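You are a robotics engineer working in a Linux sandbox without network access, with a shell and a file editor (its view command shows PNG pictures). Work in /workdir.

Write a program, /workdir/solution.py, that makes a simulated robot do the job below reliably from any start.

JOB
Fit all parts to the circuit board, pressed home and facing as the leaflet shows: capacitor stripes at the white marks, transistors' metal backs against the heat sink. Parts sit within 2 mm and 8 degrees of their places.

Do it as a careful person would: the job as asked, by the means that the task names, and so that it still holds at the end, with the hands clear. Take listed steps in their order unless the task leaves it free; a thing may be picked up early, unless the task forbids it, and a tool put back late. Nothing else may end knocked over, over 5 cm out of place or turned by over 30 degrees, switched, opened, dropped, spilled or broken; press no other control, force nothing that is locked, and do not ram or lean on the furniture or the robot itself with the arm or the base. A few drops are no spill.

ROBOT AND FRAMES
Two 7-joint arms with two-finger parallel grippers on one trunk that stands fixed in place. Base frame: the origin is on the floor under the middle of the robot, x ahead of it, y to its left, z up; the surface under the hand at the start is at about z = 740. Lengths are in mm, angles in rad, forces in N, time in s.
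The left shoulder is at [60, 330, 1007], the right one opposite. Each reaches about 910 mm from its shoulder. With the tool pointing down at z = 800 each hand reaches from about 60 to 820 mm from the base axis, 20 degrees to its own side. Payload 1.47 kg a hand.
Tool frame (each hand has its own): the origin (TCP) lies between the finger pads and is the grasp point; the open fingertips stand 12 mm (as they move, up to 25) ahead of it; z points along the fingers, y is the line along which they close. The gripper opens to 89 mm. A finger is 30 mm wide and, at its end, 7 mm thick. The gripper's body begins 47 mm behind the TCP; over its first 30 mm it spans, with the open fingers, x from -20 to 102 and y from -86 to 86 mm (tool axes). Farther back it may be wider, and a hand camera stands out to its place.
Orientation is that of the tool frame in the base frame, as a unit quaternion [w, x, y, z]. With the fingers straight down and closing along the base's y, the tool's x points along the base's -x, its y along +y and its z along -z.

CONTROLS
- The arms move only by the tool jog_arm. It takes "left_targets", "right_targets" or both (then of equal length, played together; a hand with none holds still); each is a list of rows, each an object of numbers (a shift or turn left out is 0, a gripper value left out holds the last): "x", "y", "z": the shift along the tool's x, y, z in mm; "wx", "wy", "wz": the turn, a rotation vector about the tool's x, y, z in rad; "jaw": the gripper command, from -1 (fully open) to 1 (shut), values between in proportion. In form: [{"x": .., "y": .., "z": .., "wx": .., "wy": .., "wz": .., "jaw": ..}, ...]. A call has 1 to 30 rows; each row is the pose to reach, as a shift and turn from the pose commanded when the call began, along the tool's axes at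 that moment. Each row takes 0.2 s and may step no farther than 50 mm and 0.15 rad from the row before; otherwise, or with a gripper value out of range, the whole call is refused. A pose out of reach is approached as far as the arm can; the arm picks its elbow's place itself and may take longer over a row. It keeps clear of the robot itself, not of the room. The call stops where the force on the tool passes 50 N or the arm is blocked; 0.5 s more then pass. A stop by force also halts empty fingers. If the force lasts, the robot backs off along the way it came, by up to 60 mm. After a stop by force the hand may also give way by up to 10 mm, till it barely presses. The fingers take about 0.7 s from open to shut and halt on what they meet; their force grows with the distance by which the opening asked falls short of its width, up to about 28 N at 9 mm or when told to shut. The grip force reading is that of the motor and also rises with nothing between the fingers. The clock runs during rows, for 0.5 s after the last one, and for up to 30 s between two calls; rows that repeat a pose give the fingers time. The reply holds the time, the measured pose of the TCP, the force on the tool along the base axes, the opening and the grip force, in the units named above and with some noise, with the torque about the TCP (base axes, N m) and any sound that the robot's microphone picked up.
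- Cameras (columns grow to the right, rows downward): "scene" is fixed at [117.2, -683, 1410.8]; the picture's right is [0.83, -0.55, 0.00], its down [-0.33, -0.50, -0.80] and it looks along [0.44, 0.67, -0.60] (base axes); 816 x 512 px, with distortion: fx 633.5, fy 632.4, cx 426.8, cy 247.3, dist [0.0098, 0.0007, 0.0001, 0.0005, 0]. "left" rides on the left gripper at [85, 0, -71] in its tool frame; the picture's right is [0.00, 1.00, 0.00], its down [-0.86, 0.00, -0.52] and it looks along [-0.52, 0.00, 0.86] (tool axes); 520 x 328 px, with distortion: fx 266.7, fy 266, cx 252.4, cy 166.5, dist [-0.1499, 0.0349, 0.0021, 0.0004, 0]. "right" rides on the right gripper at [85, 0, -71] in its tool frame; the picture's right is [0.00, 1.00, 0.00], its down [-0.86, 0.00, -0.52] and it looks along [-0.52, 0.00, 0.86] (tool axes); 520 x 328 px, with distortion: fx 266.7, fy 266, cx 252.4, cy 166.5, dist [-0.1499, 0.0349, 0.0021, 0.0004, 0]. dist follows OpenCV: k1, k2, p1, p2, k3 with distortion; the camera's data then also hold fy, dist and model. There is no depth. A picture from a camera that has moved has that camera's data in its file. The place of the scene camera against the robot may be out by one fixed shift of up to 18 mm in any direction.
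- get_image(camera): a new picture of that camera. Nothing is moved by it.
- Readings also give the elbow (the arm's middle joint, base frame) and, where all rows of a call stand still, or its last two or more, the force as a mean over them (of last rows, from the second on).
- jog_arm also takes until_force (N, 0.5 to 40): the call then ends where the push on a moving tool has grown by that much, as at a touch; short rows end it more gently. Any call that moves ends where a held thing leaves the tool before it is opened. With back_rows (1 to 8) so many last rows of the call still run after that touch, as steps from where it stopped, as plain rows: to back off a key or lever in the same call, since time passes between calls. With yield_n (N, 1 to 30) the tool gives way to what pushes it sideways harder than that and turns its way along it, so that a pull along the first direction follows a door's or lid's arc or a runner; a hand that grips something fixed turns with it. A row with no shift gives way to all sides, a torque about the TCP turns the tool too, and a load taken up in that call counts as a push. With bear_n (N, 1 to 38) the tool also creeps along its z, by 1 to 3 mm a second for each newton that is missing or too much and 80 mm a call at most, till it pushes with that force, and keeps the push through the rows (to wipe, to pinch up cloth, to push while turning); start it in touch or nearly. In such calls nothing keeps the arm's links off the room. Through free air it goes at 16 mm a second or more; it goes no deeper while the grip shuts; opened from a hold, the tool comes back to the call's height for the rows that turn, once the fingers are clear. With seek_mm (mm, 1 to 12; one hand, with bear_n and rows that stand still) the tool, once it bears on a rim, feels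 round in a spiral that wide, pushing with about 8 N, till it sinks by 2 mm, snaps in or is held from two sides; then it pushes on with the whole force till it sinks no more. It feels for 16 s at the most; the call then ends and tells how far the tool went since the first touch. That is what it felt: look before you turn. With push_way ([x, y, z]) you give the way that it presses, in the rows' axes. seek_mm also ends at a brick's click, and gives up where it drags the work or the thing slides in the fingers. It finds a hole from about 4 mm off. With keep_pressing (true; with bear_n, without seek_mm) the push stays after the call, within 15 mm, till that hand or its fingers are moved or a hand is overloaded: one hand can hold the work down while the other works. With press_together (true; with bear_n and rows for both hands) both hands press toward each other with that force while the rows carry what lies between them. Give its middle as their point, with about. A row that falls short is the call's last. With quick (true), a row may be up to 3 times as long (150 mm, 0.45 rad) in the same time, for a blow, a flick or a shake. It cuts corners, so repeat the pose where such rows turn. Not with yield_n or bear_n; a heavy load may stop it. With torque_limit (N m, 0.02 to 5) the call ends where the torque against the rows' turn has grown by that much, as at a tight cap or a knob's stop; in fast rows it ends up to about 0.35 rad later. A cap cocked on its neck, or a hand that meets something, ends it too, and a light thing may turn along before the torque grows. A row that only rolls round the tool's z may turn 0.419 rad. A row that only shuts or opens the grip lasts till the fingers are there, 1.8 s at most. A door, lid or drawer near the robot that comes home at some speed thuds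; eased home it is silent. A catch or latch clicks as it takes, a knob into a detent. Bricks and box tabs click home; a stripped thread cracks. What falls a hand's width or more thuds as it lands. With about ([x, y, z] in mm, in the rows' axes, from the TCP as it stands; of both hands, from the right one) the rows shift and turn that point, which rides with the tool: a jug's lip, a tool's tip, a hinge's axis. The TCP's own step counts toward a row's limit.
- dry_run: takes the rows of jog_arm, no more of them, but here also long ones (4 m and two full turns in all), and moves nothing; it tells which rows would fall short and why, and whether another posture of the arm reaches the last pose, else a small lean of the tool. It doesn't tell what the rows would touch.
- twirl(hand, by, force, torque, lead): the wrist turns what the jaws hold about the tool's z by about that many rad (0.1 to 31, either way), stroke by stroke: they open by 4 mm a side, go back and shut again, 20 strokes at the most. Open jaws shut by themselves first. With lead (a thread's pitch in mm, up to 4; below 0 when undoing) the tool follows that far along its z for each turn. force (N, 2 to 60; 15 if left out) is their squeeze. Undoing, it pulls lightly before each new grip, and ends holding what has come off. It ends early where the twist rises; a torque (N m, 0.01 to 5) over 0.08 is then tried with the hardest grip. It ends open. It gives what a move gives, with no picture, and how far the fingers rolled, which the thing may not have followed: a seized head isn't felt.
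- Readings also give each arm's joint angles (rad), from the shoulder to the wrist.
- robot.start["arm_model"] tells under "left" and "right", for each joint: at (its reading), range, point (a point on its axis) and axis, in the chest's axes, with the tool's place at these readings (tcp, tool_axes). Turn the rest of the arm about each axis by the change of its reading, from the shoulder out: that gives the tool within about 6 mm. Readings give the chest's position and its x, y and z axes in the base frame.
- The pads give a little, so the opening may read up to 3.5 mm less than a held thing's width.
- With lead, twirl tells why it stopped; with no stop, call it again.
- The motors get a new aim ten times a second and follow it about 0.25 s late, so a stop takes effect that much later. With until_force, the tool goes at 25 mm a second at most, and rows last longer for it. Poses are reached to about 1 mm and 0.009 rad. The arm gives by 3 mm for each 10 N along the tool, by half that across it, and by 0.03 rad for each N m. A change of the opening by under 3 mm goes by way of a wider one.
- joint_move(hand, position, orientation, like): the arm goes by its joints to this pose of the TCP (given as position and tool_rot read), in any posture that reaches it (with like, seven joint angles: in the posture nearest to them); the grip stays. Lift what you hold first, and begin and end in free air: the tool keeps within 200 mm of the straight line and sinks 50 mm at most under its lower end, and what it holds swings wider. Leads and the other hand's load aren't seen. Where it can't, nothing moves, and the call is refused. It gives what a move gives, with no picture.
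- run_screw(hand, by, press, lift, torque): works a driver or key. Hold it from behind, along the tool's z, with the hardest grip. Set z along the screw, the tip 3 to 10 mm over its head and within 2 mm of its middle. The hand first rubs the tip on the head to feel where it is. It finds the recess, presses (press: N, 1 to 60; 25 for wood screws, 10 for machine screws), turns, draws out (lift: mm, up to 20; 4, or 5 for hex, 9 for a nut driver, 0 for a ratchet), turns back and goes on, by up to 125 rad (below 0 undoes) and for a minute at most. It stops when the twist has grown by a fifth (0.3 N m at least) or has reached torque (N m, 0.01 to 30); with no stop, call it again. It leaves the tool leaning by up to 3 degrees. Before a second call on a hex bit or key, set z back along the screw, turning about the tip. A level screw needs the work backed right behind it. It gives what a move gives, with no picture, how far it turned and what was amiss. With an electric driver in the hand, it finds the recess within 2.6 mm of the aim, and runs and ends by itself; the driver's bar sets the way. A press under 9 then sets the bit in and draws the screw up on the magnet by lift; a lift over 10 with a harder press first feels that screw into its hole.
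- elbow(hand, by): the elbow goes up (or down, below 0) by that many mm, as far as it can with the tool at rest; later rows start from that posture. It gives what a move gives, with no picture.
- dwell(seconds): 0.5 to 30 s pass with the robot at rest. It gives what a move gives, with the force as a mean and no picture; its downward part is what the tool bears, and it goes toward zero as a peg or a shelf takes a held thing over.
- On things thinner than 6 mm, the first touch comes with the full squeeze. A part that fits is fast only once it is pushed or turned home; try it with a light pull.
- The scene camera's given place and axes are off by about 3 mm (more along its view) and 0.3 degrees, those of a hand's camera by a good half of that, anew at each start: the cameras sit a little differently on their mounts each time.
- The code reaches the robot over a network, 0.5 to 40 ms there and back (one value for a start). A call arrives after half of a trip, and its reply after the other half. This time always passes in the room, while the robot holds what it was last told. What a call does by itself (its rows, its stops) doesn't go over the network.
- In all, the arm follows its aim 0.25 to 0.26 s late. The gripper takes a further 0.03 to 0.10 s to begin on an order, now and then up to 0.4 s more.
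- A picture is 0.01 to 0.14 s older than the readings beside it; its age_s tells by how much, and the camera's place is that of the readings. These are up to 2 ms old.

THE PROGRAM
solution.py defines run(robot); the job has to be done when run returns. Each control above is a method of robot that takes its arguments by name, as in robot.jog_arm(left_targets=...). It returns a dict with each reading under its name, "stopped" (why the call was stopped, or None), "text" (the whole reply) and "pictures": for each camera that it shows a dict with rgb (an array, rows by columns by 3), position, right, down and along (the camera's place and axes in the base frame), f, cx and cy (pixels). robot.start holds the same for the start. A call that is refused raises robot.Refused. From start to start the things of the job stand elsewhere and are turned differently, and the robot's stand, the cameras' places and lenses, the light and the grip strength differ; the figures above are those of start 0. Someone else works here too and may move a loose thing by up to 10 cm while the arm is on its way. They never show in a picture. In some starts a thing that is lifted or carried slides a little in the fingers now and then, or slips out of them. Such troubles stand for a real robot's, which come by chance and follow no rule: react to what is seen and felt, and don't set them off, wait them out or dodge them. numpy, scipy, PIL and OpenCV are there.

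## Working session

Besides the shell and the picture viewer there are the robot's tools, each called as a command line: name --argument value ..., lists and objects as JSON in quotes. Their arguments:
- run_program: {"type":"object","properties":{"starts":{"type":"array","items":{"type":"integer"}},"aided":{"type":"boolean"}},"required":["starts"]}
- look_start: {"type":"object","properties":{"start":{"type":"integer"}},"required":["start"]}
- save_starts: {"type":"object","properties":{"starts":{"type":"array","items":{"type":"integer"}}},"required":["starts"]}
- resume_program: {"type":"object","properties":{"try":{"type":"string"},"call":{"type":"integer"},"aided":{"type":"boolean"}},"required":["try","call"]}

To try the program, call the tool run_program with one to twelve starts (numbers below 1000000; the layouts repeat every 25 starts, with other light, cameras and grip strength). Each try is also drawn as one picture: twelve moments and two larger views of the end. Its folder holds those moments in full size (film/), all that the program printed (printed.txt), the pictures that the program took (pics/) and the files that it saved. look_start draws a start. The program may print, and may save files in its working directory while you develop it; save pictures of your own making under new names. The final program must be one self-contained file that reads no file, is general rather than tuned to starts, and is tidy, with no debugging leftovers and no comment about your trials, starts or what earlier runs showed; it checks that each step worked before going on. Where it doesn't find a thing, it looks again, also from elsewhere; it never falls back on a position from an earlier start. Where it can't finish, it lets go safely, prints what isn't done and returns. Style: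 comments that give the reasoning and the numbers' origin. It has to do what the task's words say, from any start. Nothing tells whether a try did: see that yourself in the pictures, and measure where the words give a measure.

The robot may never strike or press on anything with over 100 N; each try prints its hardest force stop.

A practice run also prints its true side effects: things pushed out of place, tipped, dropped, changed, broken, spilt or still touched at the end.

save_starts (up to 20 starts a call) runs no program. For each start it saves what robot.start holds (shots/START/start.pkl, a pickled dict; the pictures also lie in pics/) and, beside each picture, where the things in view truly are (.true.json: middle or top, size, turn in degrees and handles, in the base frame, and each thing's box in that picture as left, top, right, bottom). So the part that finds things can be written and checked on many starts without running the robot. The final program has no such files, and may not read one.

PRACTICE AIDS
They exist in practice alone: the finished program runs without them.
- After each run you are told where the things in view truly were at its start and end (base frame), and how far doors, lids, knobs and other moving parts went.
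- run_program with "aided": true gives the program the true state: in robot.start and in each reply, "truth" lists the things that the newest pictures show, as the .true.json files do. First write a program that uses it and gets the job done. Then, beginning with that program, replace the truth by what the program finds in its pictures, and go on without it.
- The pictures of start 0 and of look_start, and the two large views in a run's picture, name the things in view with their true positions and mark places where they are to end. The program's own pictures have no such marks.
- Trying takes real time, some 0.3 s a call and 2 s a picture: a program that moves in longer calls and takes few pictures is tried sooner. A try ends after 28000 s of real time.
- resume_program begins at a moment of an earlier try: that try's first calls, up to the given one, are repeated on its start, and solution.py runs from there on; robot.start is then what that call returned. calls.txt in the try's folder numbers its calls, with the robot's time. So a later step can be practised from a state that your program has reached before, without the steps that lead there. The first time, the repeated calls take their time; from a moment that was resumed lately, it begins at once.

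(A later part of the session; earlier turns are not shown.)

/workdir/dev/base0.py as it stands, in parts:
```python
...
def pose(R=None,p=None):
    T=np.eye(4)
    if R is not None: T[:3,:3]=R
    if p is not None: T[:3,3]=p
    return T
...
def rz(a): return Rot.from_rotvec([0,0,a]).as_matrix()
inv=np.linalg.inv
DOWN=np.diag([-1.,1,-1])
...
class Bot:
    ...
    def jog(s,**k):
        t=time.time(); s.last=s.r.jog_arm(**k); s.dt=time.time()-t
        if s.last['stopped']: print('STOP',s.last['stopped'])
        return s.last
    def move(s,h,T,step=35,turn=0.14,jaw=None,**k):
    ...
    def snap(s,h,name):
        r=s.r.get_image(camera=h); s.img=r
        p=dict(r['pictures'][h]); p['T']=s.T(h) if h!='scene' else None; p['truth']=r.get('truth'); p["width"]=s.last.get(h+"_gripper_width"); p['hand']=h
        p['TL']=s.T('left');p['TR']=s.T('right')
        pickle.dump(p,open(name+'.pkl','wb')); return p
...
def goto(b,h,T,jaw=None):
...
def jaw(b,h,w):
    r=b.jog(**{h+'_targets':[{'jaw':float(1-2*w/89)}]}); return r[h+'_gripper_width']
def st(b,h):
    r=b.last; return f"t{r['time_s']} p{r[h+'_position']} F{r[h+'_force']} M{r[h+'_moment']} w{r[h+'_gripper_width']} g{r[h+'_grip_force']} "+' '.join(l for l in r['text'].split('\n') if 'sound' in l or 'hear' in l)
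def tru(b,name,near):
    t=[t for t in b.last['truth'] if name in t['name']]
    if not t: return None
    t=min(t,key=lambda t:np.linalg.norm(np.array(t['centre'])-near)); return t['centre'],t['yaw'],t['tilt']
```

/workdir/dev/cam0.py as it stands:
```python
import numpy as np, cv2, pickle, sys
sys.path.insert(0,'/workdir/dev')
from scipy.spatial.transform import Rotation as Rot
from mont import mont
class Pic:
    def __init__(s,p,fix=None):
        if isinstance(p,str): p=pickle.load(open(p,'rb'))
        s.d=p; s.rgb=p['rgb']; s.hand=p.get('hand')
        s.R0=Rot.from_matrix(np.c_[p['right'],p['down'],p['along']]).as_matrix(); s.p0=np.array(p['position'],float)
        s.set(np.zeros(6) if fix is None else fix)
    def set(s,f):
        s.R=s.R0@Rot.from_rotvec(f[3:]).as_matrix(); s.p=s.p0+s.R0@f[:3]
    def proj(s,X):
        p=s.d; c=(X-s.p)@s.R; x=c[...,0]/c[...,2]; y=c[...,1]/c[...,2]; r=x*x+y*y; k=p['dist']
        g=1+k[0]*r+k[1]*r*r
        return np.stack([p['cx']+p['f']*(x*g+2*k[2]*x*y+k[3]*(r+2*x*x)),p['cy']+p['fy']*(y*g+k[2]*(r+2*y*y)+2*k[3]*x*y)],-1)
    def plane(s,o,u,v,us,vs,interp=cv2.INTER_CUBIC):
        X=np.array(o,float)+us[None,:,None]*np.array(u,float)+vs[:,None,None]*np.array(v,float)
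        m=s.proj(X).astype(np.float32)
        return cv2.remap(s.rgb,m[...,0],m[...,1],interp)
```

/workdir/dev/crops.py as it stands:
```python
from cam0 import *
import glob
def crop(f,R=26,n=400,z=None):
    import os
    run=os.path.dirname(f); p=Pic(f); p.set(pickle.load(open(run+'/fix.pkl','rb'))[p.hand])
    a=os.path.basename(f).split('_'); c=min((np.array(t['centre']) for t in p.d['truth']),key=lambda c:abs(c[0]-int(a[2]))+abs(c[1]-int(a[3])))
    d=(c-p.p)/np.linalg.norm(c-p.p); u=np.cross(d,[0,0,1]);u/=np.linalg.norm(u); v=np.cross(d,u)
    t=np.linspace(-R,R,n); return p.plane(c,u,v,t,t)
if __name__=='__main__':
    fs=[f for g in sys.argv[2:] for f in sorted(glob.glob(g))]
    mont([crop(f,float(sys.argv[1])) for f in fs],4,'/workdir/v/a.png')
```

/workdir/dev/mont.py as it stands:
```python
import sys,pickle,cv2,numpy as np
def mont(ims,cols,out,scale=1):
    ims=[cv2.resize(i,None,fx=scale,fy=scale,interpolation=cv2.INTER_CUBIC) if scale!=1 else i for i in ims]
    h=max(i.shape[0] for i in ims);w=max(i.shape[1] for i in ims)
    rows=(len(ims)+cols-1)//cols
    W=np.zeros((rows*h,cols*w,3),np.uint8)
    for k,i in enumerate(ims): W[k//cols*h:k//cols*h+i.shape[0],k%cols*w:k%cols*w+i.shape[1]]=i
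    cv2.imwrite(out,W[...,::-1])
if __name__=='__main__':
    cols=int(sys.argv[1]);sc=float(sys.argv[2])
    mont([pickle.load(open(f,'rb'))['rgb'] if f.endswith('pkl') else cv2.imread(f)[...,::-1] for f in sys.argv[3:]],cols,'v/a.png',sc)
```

run_program --starts '[5]' --aided true

```text
start 5: the program ran to its end; ended at 113 s after 100 calls; force stops 0; side effects: pcb transistor3 is still touched; picture: runs/007_start5/film.png
truly, at the start (base frame, mm): power transistor middle [540.0, 286.0, 771.0], turned -90.0 degrees; power transistor middle [540.0, 238.0, 771.0], turned -90.0 degrees; power transistor middle [540.0, 190.0, 771.0], turned 90.0 degrees; power transistor middle [540.0, 142.0, 771.0], turned -90.0 degrees; heat sink middle [610.0, 211.0, 778.0], turned -90.0 degrees; capacitor middle [605.0, -229.0, 776.0], turned -90.0 degrees; capacitor middle [708.0, -284.0, 759.0], turned 95.0 degrees; capacitor middle [583.0, -423.0, 752.0], turned -174.0 degrees; choke coil middle [389.0, -61.0, 759.0], turned -145.0 degrees; relay middle [413.0, -186.0, 768.0], turned 170.0 degrees; screw terminal middle [352.0, 44.0, 758.0], turned 90.0 degrees; screw terminal middle [508.0, 342.0, 747.0], turned -98.0 degrees; logic card middle [474.0, 146.0, 772.0], turned -90.0 degrees; orange blade fuse middle [401.0, -386.0, 755.0], turned 30.0 degrees; yellow blade fuse middle [542.0, -437.0, 744.0], turned -94.0 degrees; circuit board fixture middle [545.0, -39.0, 766.0], turned -90.0 degrees
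truly, at the end (base frame, mm): power transistor middle [540.0, 286.0, 771.0], turned -90.0 degrees; power transistor middle [540.0, 238.0, 771.0], turned -90.0 degrees; power transistor middle [540.0, 190.0, 771.0], turned 90.0 degrees; power transistor middle [584.0, 16.0, 778.0], turned -90.0 degrees; heat sink middle [610.0, 211.0, 778.0], turned -90.0 degrees; capacitor middle [605.0, -229.0, 776.0], turned -90.0 degrees; capacitor middle [708.0, -284.0, 759.0], turned 95.0 degrees; capacitor middle [583.0, -423.0, 752.0], turned -174.0 degrees; choke coil middle [390.0, -62.0, 759.0], turned -145.0 degrees; relay middle [413.0, -186.0, 768.0], turned 170.0 degrees; screw terminal middle [352.0, 44.0, 758.0], turned 90.0 degrees; screw terminal middle [508.0, 342.0, 747.0], turned -98.0 degrees; logic card middle [474.0, 146.0, 772.0], turned -90.0 degrees; orange blade fuse middle [401.0, -386.0, 755.0], turned 30.0 degrees; yellow blade fuse middle [542.0, -437.0, 744.0], turned -94.0 degrees; circuit board fixture middle [545.0, -39.0, 766.0], turned -90.0 degrees
ar along as the tool got
[0, 1] [-0.9  0.9  0.6] t83.8 p[584.0, 14.8, 811.6] F[1.4, -0.7, -1.0] M[-0.01, -0.03, -0.01] w4.7 g26.4 
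STOP stopped in row 6 (left hand): the force on the tool changed by as much as was asked; the commanded pose now lies on the row's line, as far along as the tool got
[0, 0.5] [ 0.2  0.5 -0.1] t90.0 p[584.0, 15.2, 812.6] F[0.4, 0.1, 0.5] M[0.02, -0.02, -0.01] w4.7 g26.7 
STOP stopped in row 7 (left hand): the force on the tool changed by as much as was asked; the commanded pose now lies on the row's line, as far along as the tool got
[0, 0] [ 0.  -0.4 -0.2] t96.4 p[583.9, 14.8, 811.9] F[0.7, -0.9, -0.5] M[0.04, -0.01, 0.0] w4.7 g26.2 
push t97.7 p[583.9, 14.7, 811.9] F[-1.4, 1.7, 3.2] M[0.06, 0.08, 0.0] w4.7 g26.7  ([584.0, 16.0, 783.0], -90.0, 3)
push t99.0 p[583.9, 14.7, 811.3] F[-2.0, 2.6, 4.7] M[0.09, 0.1, 0.02] w4.7 g26.1  ([584.0, 16.0, 783.0], -90.0, 3)
push t100.3 p[583.9, 14.5, 810.3] F[-3.9, 1.7, 6.2] M[0.09, 0.15, 0.02] w4.7 g26.3  ([584.0, 16.0, 782.0], -90.0, 3)
push t101.6 p[583.9, 14.4, 807.4] F[-0.8, 1.7, 5.0] M[0.1, 0.08, 0.01] w4.7 g26.7 heard: snap ([584.0, 16.0, 779.0], -90.0, 2)
push t102.9 p[584.0, 14.4, 806.6] F[-2.5, 2.9, 7.9] M[0.14, 0.09, 0.03] w4.7 g26.7  ([584.0, 16.0, 778.0], -90.0, 2)
push t104.2 p[584.1, 14.3, 806.5] F[-3.8, 3.4, 10.1] M[0.19, 0.16, -0.03] w4.7 g26.7  ([584.0, 16.0, 778.0], -90.0, 2)
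push t105.6 p[584.0, 14.3, 806.4] F[-4.0, 3.9, 13.0] M[0.19, 0.14, 0.0] w4.7 g26.4  ([584.0, 16.0, 778.0], -90.0, 2)
push t106.9 p[584.3, 14.2, 806.4] F[-5.5, 5.3, 15.7] M[0.28, 0.24, 0.01] w5.1 g26.6  ([584.0, 16.0, 778.0], -90.0, 2)
_force: 0.0
right_joint angles: [-0.223, -0.623, -0.012, 2.498, -0.005, 1.265, -0.23]
right_elbow: [-64.8, -302.4, 1277.9]
left joints allow a turn about the tool's z of: [2.443, -4.538]
chest position: [-0.4, 0.2, 1007.0]
chest axes: [[1.0, 0.0, 0.0004], [0.0, 1.0, -0.0001], [-0.0004, 0.0001, 1.0]]
pull t108.2 p[584.2, 14.2, 806.4] F[-4.3, 3.7, 13.4] M[0.2, 0.1, 0.01] w5.1 g27.0  ([584.0, 16.0, 778.0], -90.0, 2)
pull t109.5 p[584.1, 14.2, 806.4] F[-1.9, 3.4, 9.7] M[0.15, 0.15, 0.03] w5.1 g26.9  ([584.0, 16.0, 778.0], -90.0, 2)
pull t110.8 p[584.2, 14.2, 806.4] F[-2.8, 2.2, 7.2] M[0.15, 0.13, 0.03] w5.0 g26.2  ([584.0, 16.0, 778.0], -90.0, 2)
pull t112.1 p[584.2, 14.2, 806.4] F[-1.3, 1.4, 3.5] M[0.11, 0.03, 0.03] w5.0 g26.6  ([584.0, 16.0, 778.0], -90.0, 2)
pull t113.4 p[584.1, 14.3, 806.5] F[0.3, 0.6, 0.1] M[0.02, -0.03, 0.0] w5.0 g26.4  ([584.0, 16.0, 778.0], -90.0, 2)
```

```bash
cd /workdir; grep -v STOP runs/007_start5/printed.txt | head -22 | cut -c1-150; python3 dev/mont.py 2 1.7 runs/007_start5/{own0,insp0,insp1,insp2,grip0,grip1}.pkl
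```

```text
   fine [-0.6  0.6  0.1] 0.0035
   fine [ 0.2 -0.   0.3] 0.0028
   fine [0.3 0.1 0.4] 0.0071
   fine [-0.6  0.6 -0.4] 0.0028
grip t12.9 p[540.3, 140.6, 798.6] F[-1.0, -0.2, -1.0] M[0.05, -0.01, 0.0] w4.7 g26.9 
lift t13.6 p[540.0, 140.7, 801.7] F[-0.1, 0.3, -0.4] M[0.01, 0.0, -0.02] w4.7 g26.6 
lift t14.3 p[540.5, 140.3, 804.4] F[-0.9, 0.3, -0.7] M[-0.02, 0.05, -0.01] w4.7 g26.4 
lift t15.1 p[540.8, 140.4, 807.5] F[-0.3, -0.1, 0.5] M[-0.01, 0.02, 0.04] w4.7 g26.4 
t16.3 p[538.9, 142.5, 901.3] F[-0.2, -0.1, 1.2] M[0.03, -0.02, 0.02] w4.7 g26.0 
[2, 0] [ 2.5 -0.1  0.1] t46.0 p[586.4, 14.3, 813.2] F[-0.7, 0.2, 1.0] M[0.03, 0.0, -0.04] w4.7 g26.1 
[1.5, 0] [ 1.4 -0.4  0.7] t52.2 p[585.5, 13.5, 813.2] F[-0.8, -0.5, -0.8] M[-0.03, 0.01, 0.0] w4.7 g26.1 
[1, 0] [ 1.  -0.  -0.2] t58.7 p[583.7, 13.6, 810.9] F[0.2, -0.5, 0.0] M[0.02, 0.04, 0.0] w4.7 g26.8 
[0.5, 0] [0.6 0.6 0.6] t64.4 p[584.0, 14.5, 813.8] F[-0.5, -1.5, 0.1] M[-0.04, 0.01, 0.03] w4.7 g26.2 
[0, 2] [0.7 2.  0.7] t70.9 p[583.9, 15.0, 811.4] F[0.0, -1.1, 0.1] M[-0.04, -0.02, -0.05] w4.7 g26.5 
[0, 1.5] [-0.4  1.2 -0.1] t77.1 p[583.6, 15.4, 812.4] F[0.9, -2.6, 0.0] M[-0.06, 0.01, 0.0] w4.7 g26.7 
[0, 1] [-0.9  0.9  0.6] t83.8 p[584.0, 14.8, 811.6] F[1.4, -0.7, -1.0] M[-0.01, -0.03, -0.01] w4.7 g26.4 
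[0, 0.5] [ 0.2  0.5 -0.1] t90.0 p[584.0, 15.2, 812.6] F[0.4, 0.1, 0.5] M[0.02, -0.02, -0.01] w4.7 g26.7 
[0, 0] [ 0.  -0.4 -0.2] t96.4 p[583.9, 14.8, 811.9] F[0.7, -0.9, -0.5] M[0.04, -0.01, 0.0] w4.7 g26.2 
push t97.7 p[583.9, 14.7, 811.9] F[-1.4, 1.7, 3.2] M[0.06, 0.08, 0.0] w4.7 g26.7  ([584.0, 16.0, 783.0], -90.0, 3)
push t99.0 p[583.9, 14.7, 811.3] F[-2.0, 2.6, 4.7] M[0.09, 0.1, 0.02] w4.7 g26.1  ([584.0, 16.0, 783.0], -90.0, 3)
push t100.3 p[583.9, 14.5, 810.3] F[-3.9, 1.7, 6.2] M[0.09, 0.15, 0.02] w4.7 g26.3  ([584.0, 16.0, 782.0], -90.0, 3)
push t101.6 p[583.9, 14.4, 807.4] F[-0.8, 1.7, 5.0] M[0.1, 0.08, 0.01] w4.7 g26.7 heard: snap ([584.0, 16.0, 779.0], -90.0, 2)
```

View /workdir/v/a.png

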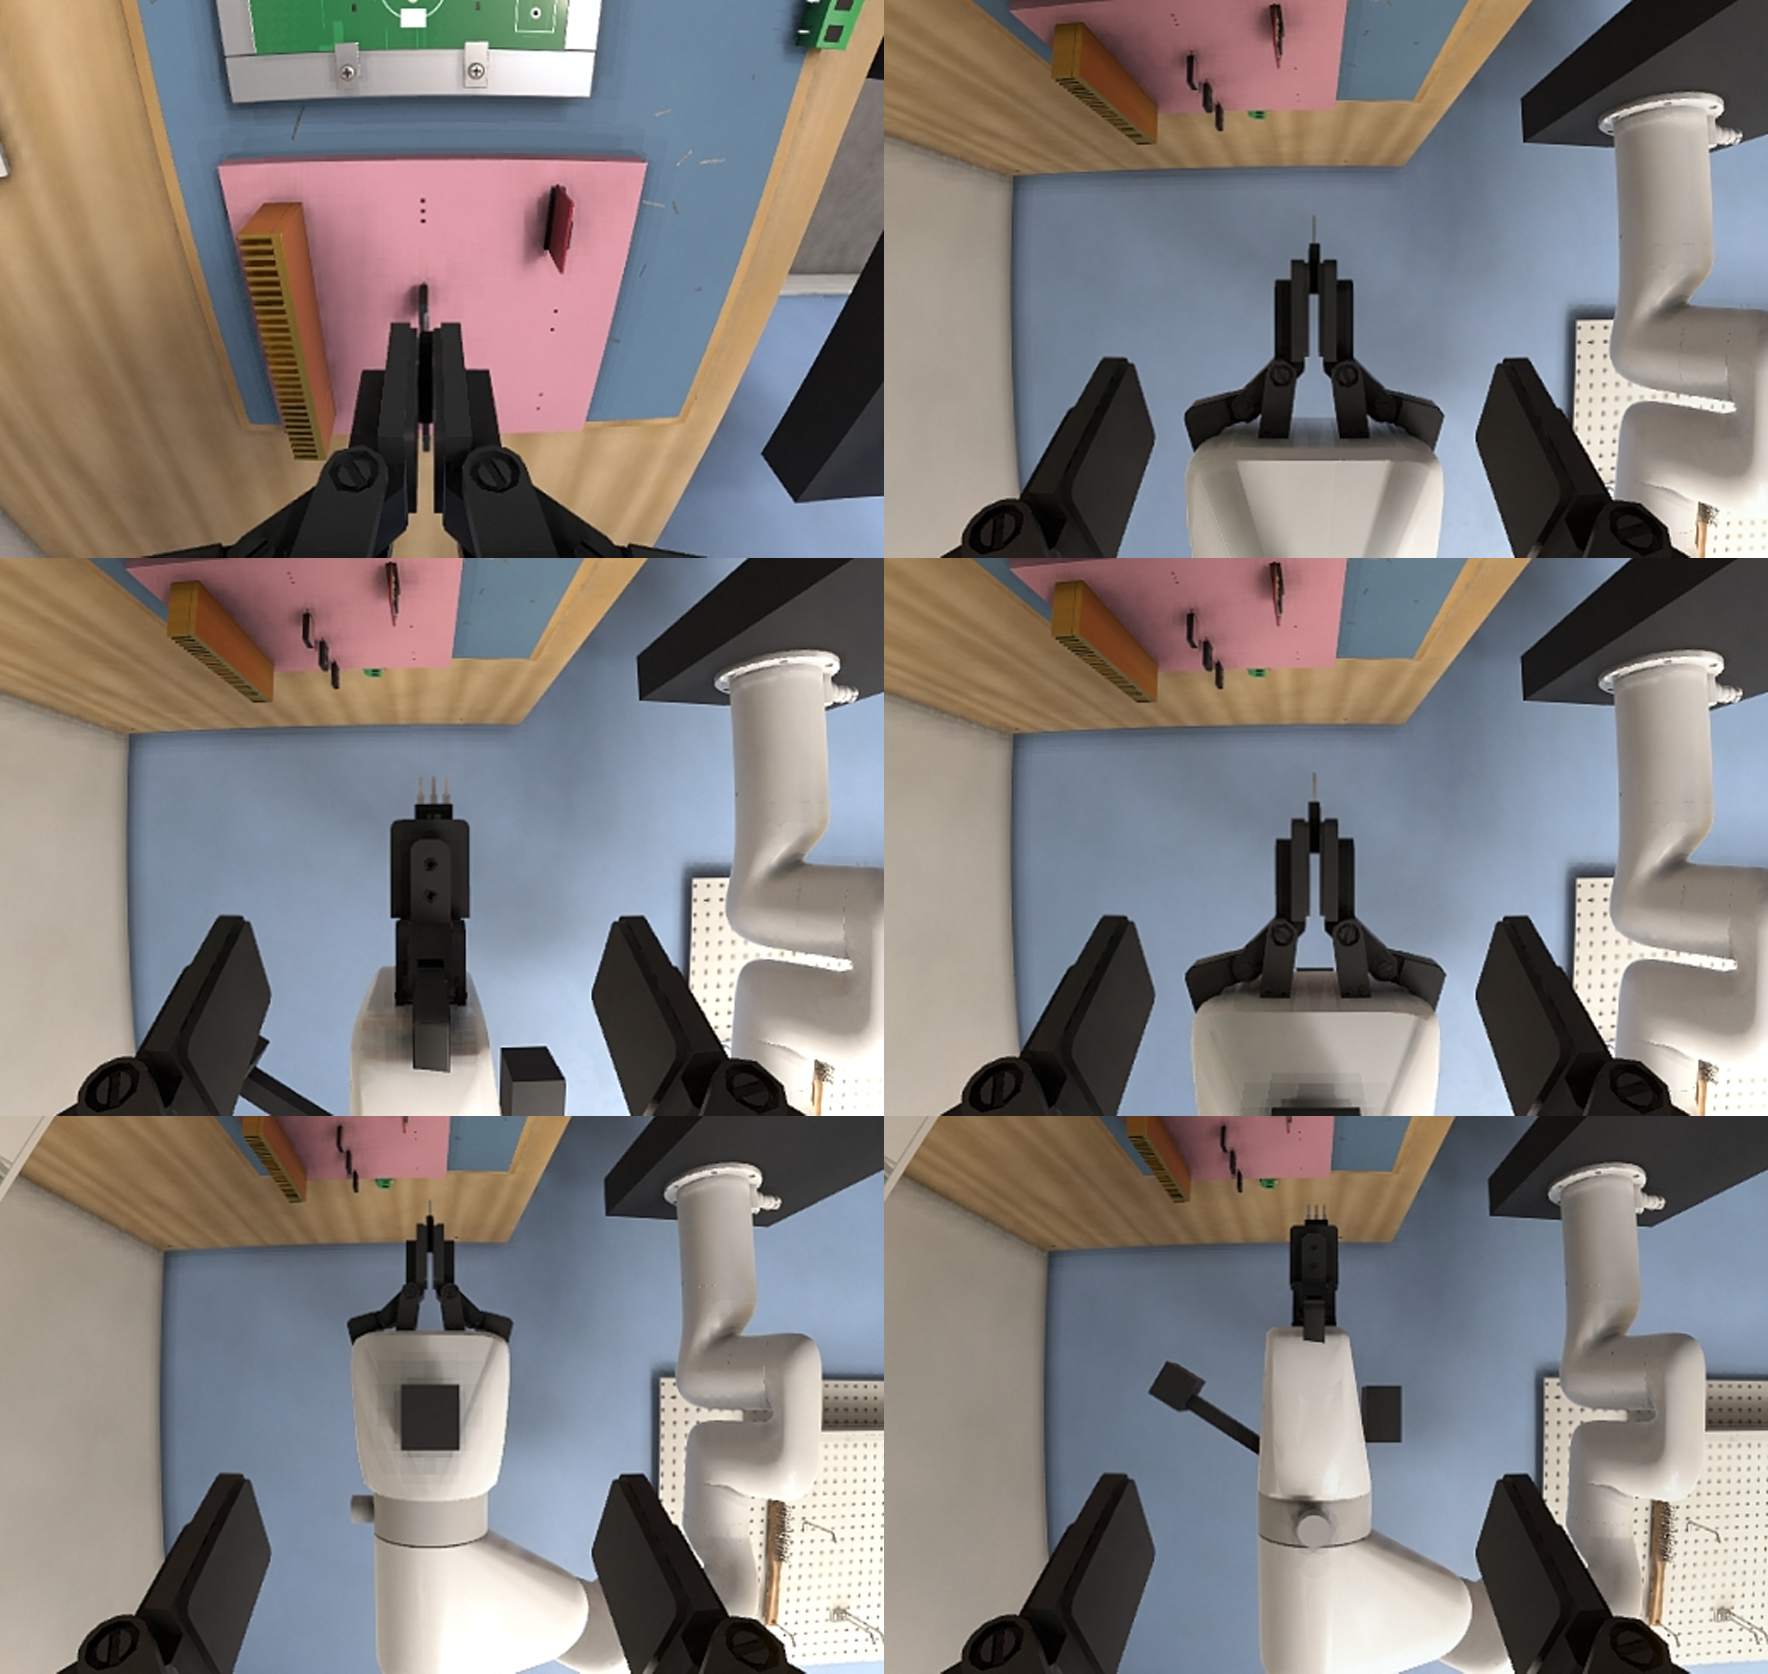

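```bash
cd /workdir; cat >> dev/cam0.py <<'E'
def ortho(p,T,u,v,ur,vr,sc,o=(0,0,0),tick=10):
    u=np.array(u,float);v=np.array(v,float)
    us=np.arange(*ur,1/sc);vs=np.arange(*vr,1/sc)
    im=p.plane(T[:3,3]+T[:3,:3]@np.array(o,float),T[:3,:3]@u,T[:3,:3]@v,us,vs)
    im=(255*(im/255.)**0.6).astype(np.uint8); g=im.copy()
    for t in range(int(np.ceil(ur[0]/tick))*tick,int(ur[1]),tick):
        x=int(round((t-ur[0])*sc)); cv2.line(g,(x,0),(x,len(vs)),(0,255,255)); cv2.putText(im,str(t),(x-8,10),0,0.4,(255,0,0),1);cv2.putText(g,str(t),(x-8,10),0,0.4,(255,0,0),1)
    for t in range(int(np.ceil(vr[0]/tick))*tick,int(vr[1]),tick):
        y=int(round((t-vr[0])*sc)); cv2.line(g,(0,y),(len(us),y),(0,255,255)); cv2.putText(im,str(t),(0,y+4),0,0.4,(255,0,0),1);cv2.putText(g,str(t),(0,y+4),0,0.4,(255,0,0),1)
    return cv2.addWeighted(im,0.75,g,0.25,0)
E
python3 - <<'E'
import sys; sys.path.insert(0,'dev')
from cam0 import *
fx=pickle.load(open('runs/006_start5/fix.pkl','rb'))
def P(n): return Pic(f'runs/007_start5/{n}.pkl',fx['right'])
a=P('insp2');b=P('insp1');c=P('grip0');d=P('grip1')
ims=[ortho(a,a.d['TL'],[0,1,0],[0,0,1],(-60,60),(-65,50),5),ortho(b,b.d['TL'],[1,0,0],[0,0,1],(-60,60),(-65,50),5),ortho(d,d.d['TL'],[1,0,0],[0,0,1],(-150,150),(-240,50),2,tick=20)]
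mont(ims,3,'v/a.png')
E
```

```text
(no output)
```

View /workdir/v/a.png

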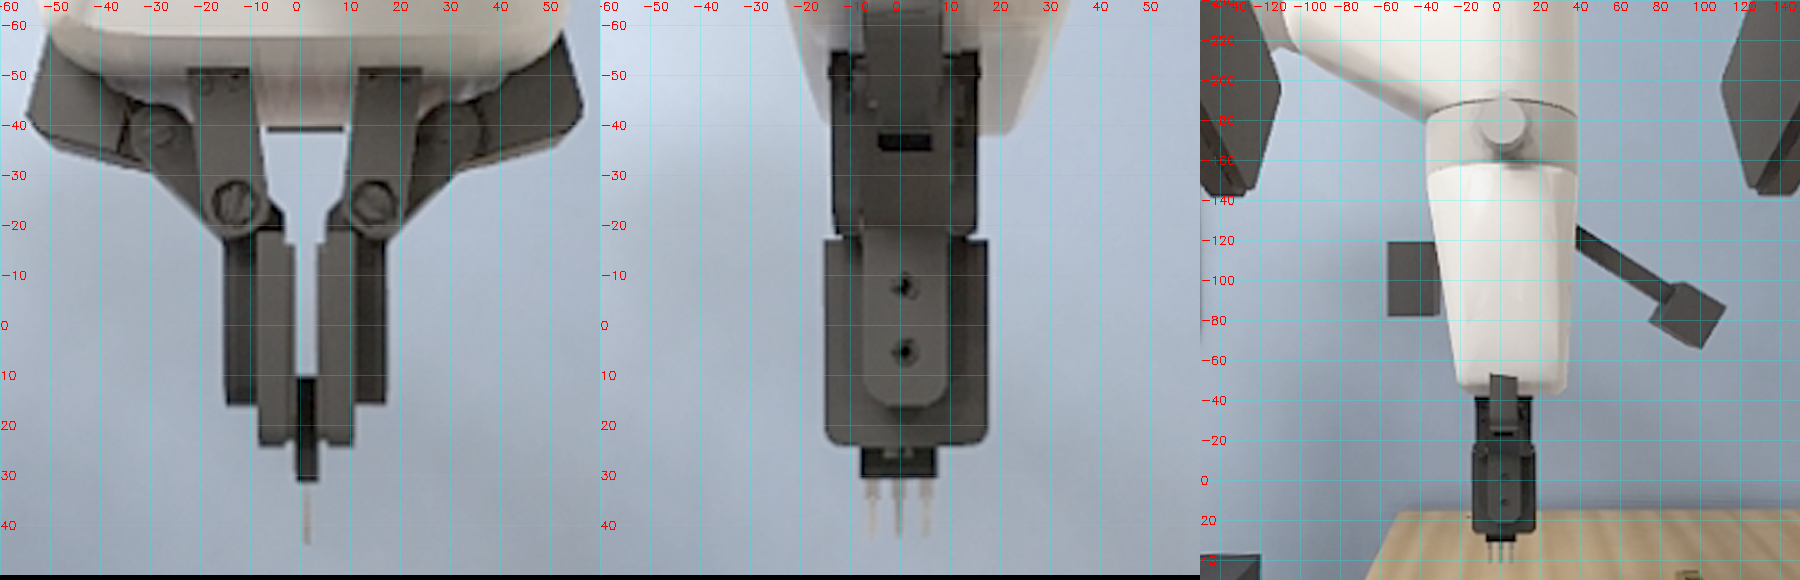

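```bash
cd /workdir; cat > solution.py <<'E'
import sys; sys.path.insert(0,'/workdir/dev')
from base0 import *
def frame(x,z): 
    x=np.array(x,float);z=np.array(z,float);z/=np.linalg.norm(z);x=x-z*(x@z);x/=np.linalg.norm(x); return np.c_[x,np.cross(z,x),z]
def run(robot):
    b=Bot(robot); h='left'
    goto(b,'left',pose(rz(np.pi)@DOWN,[450,300,1000]))
    for name,rows in (('zero',lambda i:[{}]),('tiny',lambda i:[{'z':0.2*(-1)**i}]*2),('5mm',lambda i:[{'z':5*(-1)**i}]*2),('40mm',lambda i:[{'z':40*(-1)**i}]*3)):
        P=[b.jog(left_targets=rows(i))['left_position'] for i in range(12)]
        print(name,np.round(np.array(P)[:,:2]-[450,300],1).T.tolist())
    h='right'; o=np.array([1.17,1.39,1.74])
    pz=np.array([0.5,-0.866,0]); c=np.array([401,-386,755.])
    R=frame(-pz,[0,0,-1]); T=pose(R,c-12.5*pz+[0,0,21.5]+o)
    jaw(b,h,42); goto(b,h,T@pose(None,[0,0,-60])); b.move(h,T,step=15); print(st(b,h)); jaw(b,h,0); print(st(b,h))
    b.move(h,T@pose(None,[0,0,-120])); print(st(b,h),tru(b,'orange',c)); b.snap(h,'own0')
    A=pose(frame([0,-1,-1],[0,1,-1]),[450,-20,900]); goto(b,h,A)
    pc=(A@[-12.5,0,21.5,1])[:3]; zb=np.array([0,-1,-1])/2**.5
    B=pose(frame([1,0,0],zb),pc-zb*(5+24))
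    jaw(b,'left',25); goto(b,'left',B@pose(None,[0,0,-60])); b.snap('left','ho0'); b.snap('right','ho1')
    for d in (-20,-8,-4,0):
        b.move('left',B@pose(None,[0,0,d]),step=10); print(d,(inv(B)@b.T('left'))[:3,3].round(1),st(b,'left'),st(b,'right'))
    b.snap('left','ho2'); b.snap('right','ho3')
    jaw(b,'left',0); print(st(b,'left'),st(b,'right'))
    jaw(b,'right',42); print(st(b,'left'),st(b,'right'))
    b.move('right',A@pose(None,[0,0,-60]),step=20); print(st(b,'left'),tru(b,'orange',c)); b.snap('left','ho4'); b.snap('right','ho5')
    # stand it in the foam away from its holes
    T=pose(rz(np.pi/2)@DOWN,[500,-250,763+44+5]); goto(b,'right',pose(rz(np.pi)@DOWN,[300,-450,1000]));goto(b,'left',T@pose(None,[0,0,-60])); b.move('left',T,step=20)
    b.jog(left_targets=[{'z':float(z)} for z in np.arange(2,24,2)],until_force=6); print(st(b,'left'),tru(b,'orange',c))
    jaw(b,'left',25); b.move('left',T@pose(None,[0,0,-60])); print(tru(b,'orange',c))
    goto(b,'left',pose(rz(np.pi)@DOWN,[450,300,1000]));print(tru(b,'orange',c))
E
```

```text
(no output)
```

run_program --starts '[5]' --aided true

```text
start 5: the program ran to its end; ended at 82 s after 78 calls; force stops 0; side effects: none; picture: runs/008_start5/film.png
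truly, at the start (base frame, mm): power transistor middle [540.0, 286.0, 771.0], turned -90.0 degrees; power transistor middle [540.0, 238.0, 771.0], turned -90.0 degrees; power transistor middle [540.0, 190.0, 771.0], turned 90.0 degrees; power transistor middle [540.0, 142.0, 771.0], turned -90.0 degrees; heat sink middle [610.0, 211.0, 778.0], turned -90.0 degrees; capacitor middle [605.0, -229.0, 776.0], turned -90.0 degrees; capacitor middle [708.0, -284.0, 759.0], turned 95.0 degrees; capacitor middle [583.0, -423.0, 752.0], turned -174.0 degrees; choke coil middle [389.0, -61.0, 759.0], turned -145.0 degrees; relay middle [413.0, -186.0, 768.0], turned 170.0 degrees; screw terminal middle [352.0, 44.0, 758.0], turned 90.0 degrees; screw terminal middle [508.0, 342.0, 747.0], turned -98.0 degrees; logic card middle [474.0, 146.0, 772.0], turned -90.0 degrees; orange blade fuse middle [401.0, -386.0, 755.0], turned 30.0 degrees; yellow blade fuse middle [542.0, -437.0, 744.0], turned -94.0 degrees; circuit board fixture middle [545.0, -39.0, 766.0], turned -90.0 degrees
truly, at the end (base frame, mm): power transistor middle [540.0, 286.0, 771.0], turned -90.0 degrees; power transistor middle [540.0, 238.0, 771.0], turned -90.0 degrees; power transistor middle [540.0, 190.0, 771.0], turned 90.0 degrees; power transistor middle [540.0, 142.0, 771.0], turned -90.0 degrees; capacitor middle [605.0, -229.0, 776.0], turned -90.0 degrees; capacitor middle [708.0, -284.0, 759.0], turned 95.0 degrees; capacitor middle [583.0, -423.0, 752.0], turned -174.0 degrees; choke coil middle [389.0, -61.0, 759.0], turned -145.0 degrees; relay middle [413.0, -186.0, 768.0], turned 170.0 degrees; screw terminal middle [352.0, 44.0, 758.0], turned 90.0 degrees; screw terminal middle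 [508.0, 342.0, 747.0], turned -98.0 degrees; logic card middle [474.0, 146.0, 772.0], turned -90.0 degrees; orange blade fuse middle [494.0, -245.0, 767.0], turned 89.0 degrees; yellow blade fuse middle [542.0, -437.0, 744.0], turned -94.0 degrees; circuit board fixture middle [545.0, -39.0, 766.0], turned -90.0 degrees; controller job board middle [510.0, -39.0, 751.0], turned -90.0 degrees
zero [[-0.5, -0.4, -0.4, -0.4, -0.4, -0.4, -0.4, -0.4, -0.4, -0.4, -0.4, -0.4], [-0.1, -0.1, -0.1, -0.1, -0.1, -0.1, -0.1, -0.1, -0.1, -0.1, -0.1, -0.1]]
tiny [[-0.4, -0.4, -0.4, -0.4, -0.4, -0.4, -0.4, -0.4, -0.4, -0.4, -0.4, -0.4], [-0.1, -0.1, -0.1, -0.1, -0.1, -0.1, -0.1, -0.1, -0.1, -0.1, -0.1, -0.1]]
5mm [[-0.4, -0.2, -0.2, -0.6, -0.5, -0.3, -0.4, -0.1, -0.2, 0.1, 0.0, 0.8], [-0.3, -0.3, -0.4, -0.3, -0.3, -0.3, -0.4, -0.4, -0.5, -0.2, -0.5, -0.4]]
40mm [[-0.2, 0.3, 0.3, -1.0, -0.5, 0.4, 1.1, 0.6, 0.8, 0.8, 0.2, -0.7], [-0.7, -1.1, -1.5, 0.1, -0.4, -0.7, -1.2, 0.2, 0.3, 0.4, 0.1, -0.1]]
t52.1 p[396.1, -374.8, 778.7] F[0.9, 0.0, -0.4] M[0.03, 0.02, -0.01] w41.6 g0.1 
t53.0 p[396.8, -374.9, 778.8] F[0.3, -0.5, 0.2] M[-0.03, -0.03, 0.02] w29.2 g28.0 
t54.3 p[395.2, -371.4, 897.1] F[0.1, 0.1, 0.6] M[-0.01, -0.02, 0.0] w29.2 g28.2  ([401.0, -381.0, 873.0], 29.0, 86)
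-20 [  0.9   0.1 -20.2] t64.0 p[450.9, 38.7, 928.5] F[-0.3, -0.3, 0.2] M[0.03, -0.03, 0.03] w24.7 g0.0  t64.0 p[449.9, -20.1, 899.8] F[-0.2, 0.5, -0.2] M[0.02, 0.0, -0.01] w29.2 g27.9 
-8 [-0.8 -0.3 -8. ] t64.9 p[449.2, 30.4, 919.6] F[0.0, 0.0, 0.0] M[0.01, -0.01, 0.03] w24.7 g0.1  t64.9 p[450.0, -20.1, 899.8] F[0.1, -0.1, -0.4] M[0.0, -0.02, -0.02] w29.2 g28.0 
-4 [ 0.3  0.6 -3.8] t65.7 p[450.3, 26.8, 917.2] F[0.4, 0.0, 0.3] M[-0.03, -0.03, 0.0] w24.7 g0.0  t65.7 p[450.0, -20.1, 899.8] F[-0.2, -1.1, 0.3] M[0.03, 0.02, -0.02] w29.2 g27.7 
0 [-0.2 -0.1  0.1] t66.4 p[449.8, 24.5, 914.0] F[0.1, -0.1, 0.0] M[0.0, 0.03, 0.0] w24.7 g0.0  t66.4 p[450.0, -20.1, 899.8] F[0.6, -0.8, 0.4] M[-0.04, -0.01, 0.01] w29.2 g28.4 
t67.3 p[449.8, 24.9, 913.7] F[0.3, 2.0, -0.3] M[0.02, -0.02, 0.05] w9.1 g27.6  t67.3 p[450.1, -20.5, 900.3] F[0.9, -1.3, 1.4] M[0.06, -0.05, 0.0] w29.2 g28.2 
t68.2 p[449.8, 24.3, 914.3] F[-0.5, 0.1, 0.3] M[0.02, 0.0, 0.01] w9.1 g28.5  t68.2 p[450.3, -19.6, 900.2] F[0.8, -0.8, 0.6] M[0.02, 0.01, -0.01] w42.2 g0.0 
t69.5 p[449.8, 24.5, 914.1] F[1.1, -0.8, 0.0] M[0.01, 0.0, -0.01] w9.1 g28.1  ([450.0, 4.0, 892.0], 180.0, 41)
refused left [ 500. -250.  872.] [12.7] it found no way there; nothing moved
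STOP stopped in row 7 (left hand): the force on the tool changed by as much as was asked; the commanded pose now lies on the row's line, as far along as the tool got
t78.0 p[498.3, -245.9, 808.5] F[0.9, -0.5, 1.2] M[-0.05, -0.02, -0.01] w8.8 g28.1  ([499.0, -246.0, 778.0], 91.0, 3)
([494.0, -245.0, 767.0], 89.0, 87)
([494.0, -245.0, 767.0], 89.0, 87)
```

```bash
cd /workdir; ls runs/006_start5/p_*_0.pkl runs/006_start10/p_*_0.pkl | sed 's/runs.006_//' | tr '\n' ' '; python3 dev/crops.py 22 'runs/006_start5/p_terminal_352*' 'runs/006_start5/p_terminal_508*' 'runs/006_start5/p_coil*' 'runs/006_start5/p_fuse_542*'
```

```text
start10/p_capacitor_465_-433_0.pkl start10/p_capacitor_505_-289_0.pkl start10/p_capacitor_599_-223_0.pkl start10/p_card_374_146_0.pkl start10/p_coil_606_-427_0.pkl start10/p_fuse_312_-211_0.pkl start10/p_fuse_318_-8_0.pkl start10/p_relay_627_-274_0.pkl start10/p_sink_597_185_0.pkl start10/p_terminal_373_358_0.pkl start10/p_terminal_463_350_0.pkl start10/p_transistor_440_142_0.pkl start10/p_transistor_440_190_0.pkl start10/p_transistor_440_238_0.pkl start5/p_capacitor_583_-423_0.pkl start5/p_capacitor_605_-229_0.pkl start5/p_capacitor_708_-284_0.pkl start5/p_card_474_146_0.pkl start5/p_coil_389_-61_0.pkl start5/p_fuse_401_-386_0.pkl start5/p_fuse_542_-437_0.pkl start5/p_relay_413_-186_0.pkl start5/p_sink_610_211_0.pkl start5/p_terminal_352_44_0.pkl start5/p_terminal_508_342_0.pkl start5/p_transistor_540_142_0.pkl start5/p_transistor_540_190_0.pkl start5/p_transistor_540_238_0.pkl 
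```

View /workdir/v/a.png

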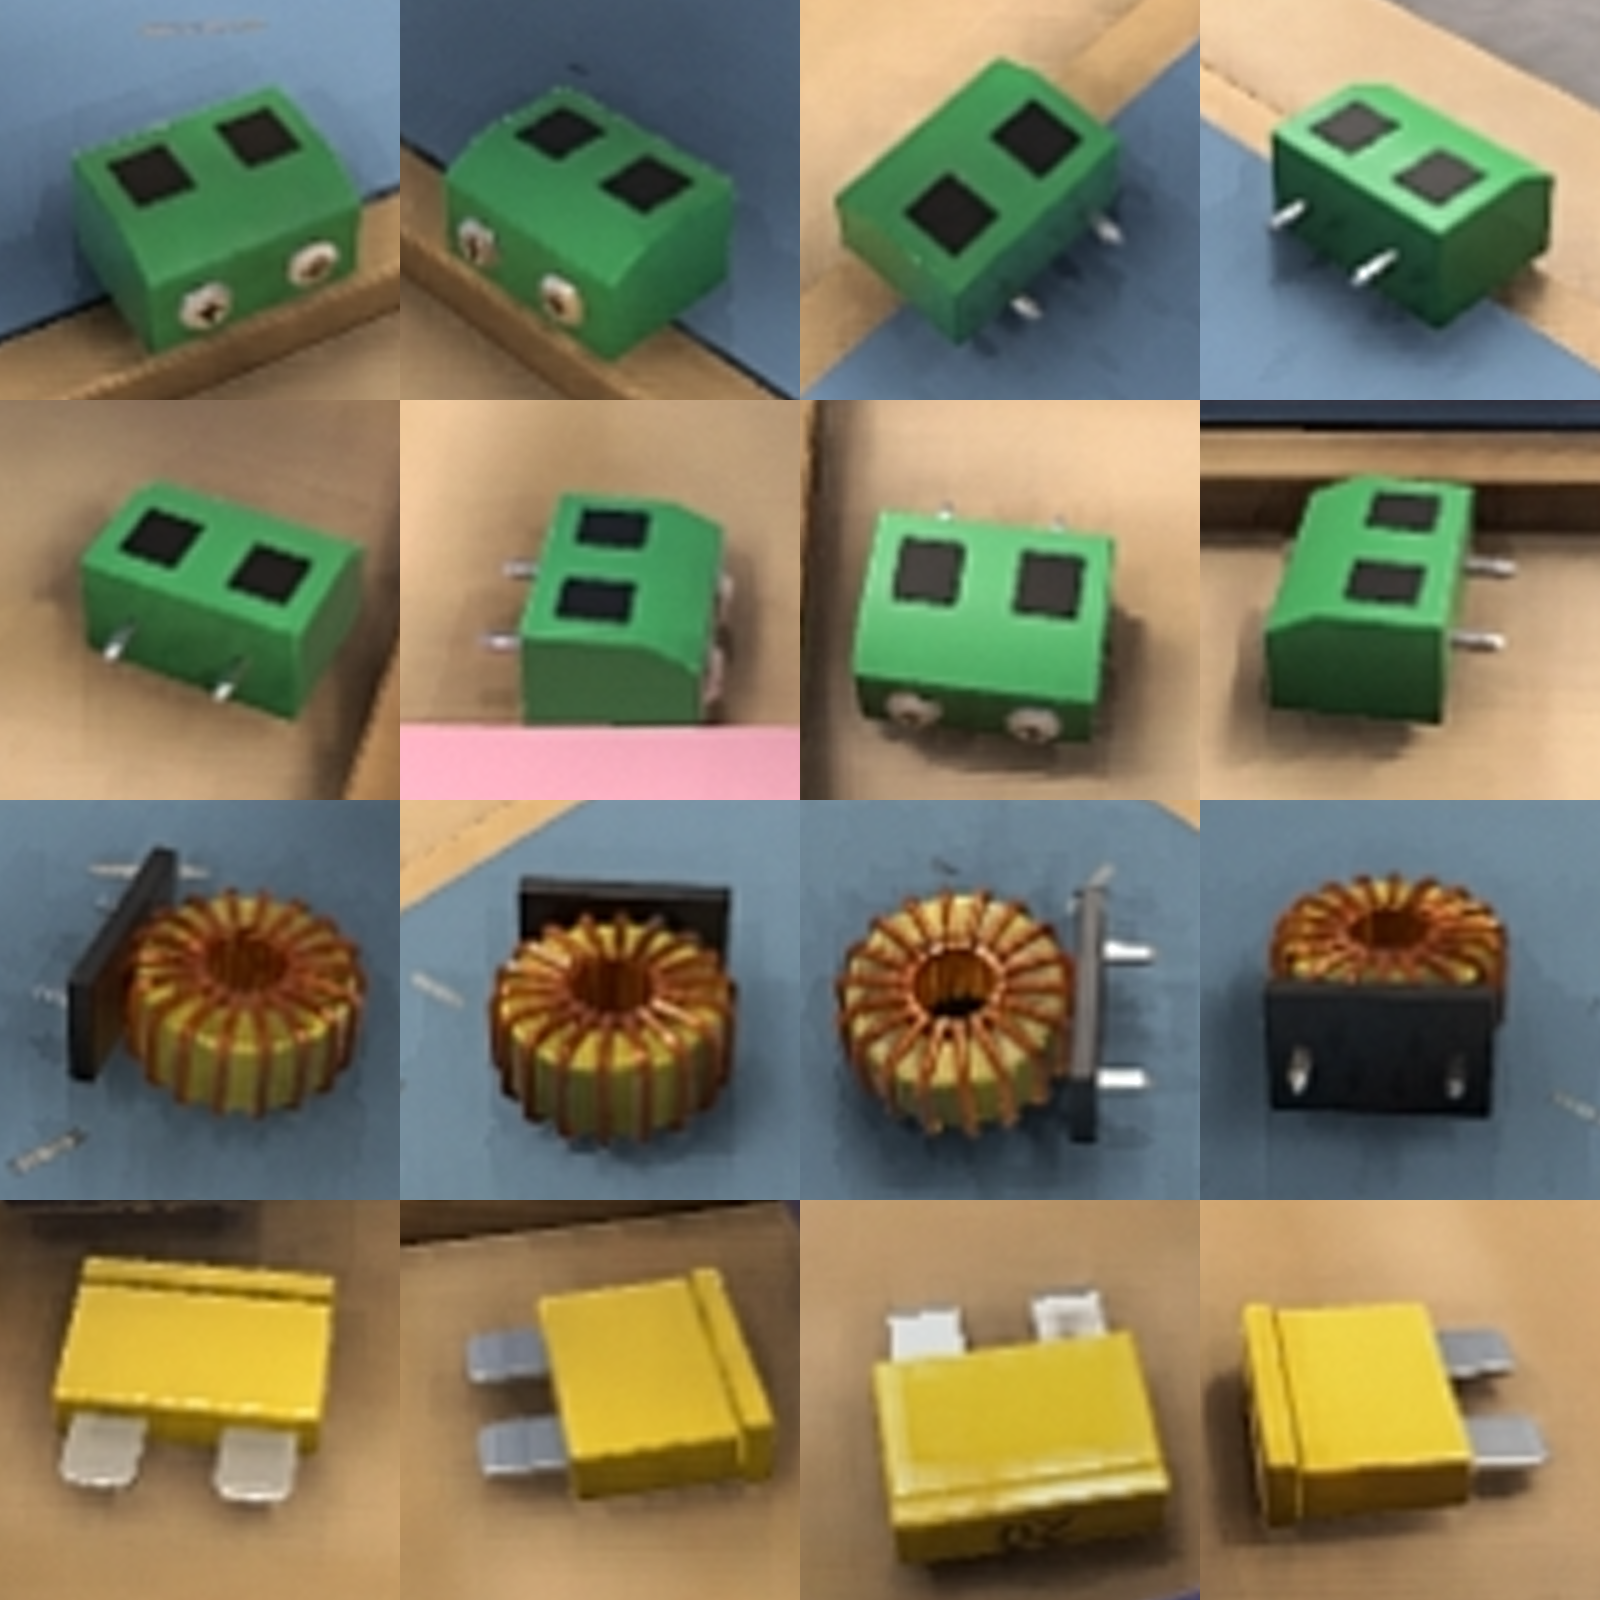

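```bash
cd /workdir; python3 - <<'E'
import sys; sys.path.insert(0,'dev')
from cam0 import *
from crops import crop
from base0 import pose
fx=pickle.load(open('runs/006_start5/fix.pkl','rb'))
o=np.array([1.17,1.39,1.74]);ol=np.array([0.24,-0.57,0.13])
T=pose(None,np.array([545,-39,768.6])+o)
ims=[]
for n in (2,3,6):
    p=Pic(f'runs/006_start5/b_right{n}.pkl',fx['right'])
    ims.append(ortho(p,T,[0,1,0],[1,0,0],(-105,30),(-68,22),4.4,o=(0,0,10),tick=10))
row2=[crop(f'runs/006_start10/p_sink_597_185_{i}.pkl',80,594)[100:496] for i in (0,1,2)]
hs=pose(None,np.array([610,211,761])+ol)
p=[Pic(f'runs/006_start5/p_sink_610_211_{i}.pkl',fx['left']) for i in range(4)]
row3=[ortho(p[2],hs,[0,1,0],[1,0,0],(-80,-5),(-25,25),7.9,o=(0,0,40),tick=5),ortho(p[2],hs,[0,1,0],[1,0,0],(5,80),(-25,25),7.9,o=(0,0,40),tick=5),crop('runs/006_start5/p_sink_610_211_1.pkl',80,594)[100:496]]
mont(ims+row2+row3,3,'v/a.png')
E
```

```text
(no output)
```

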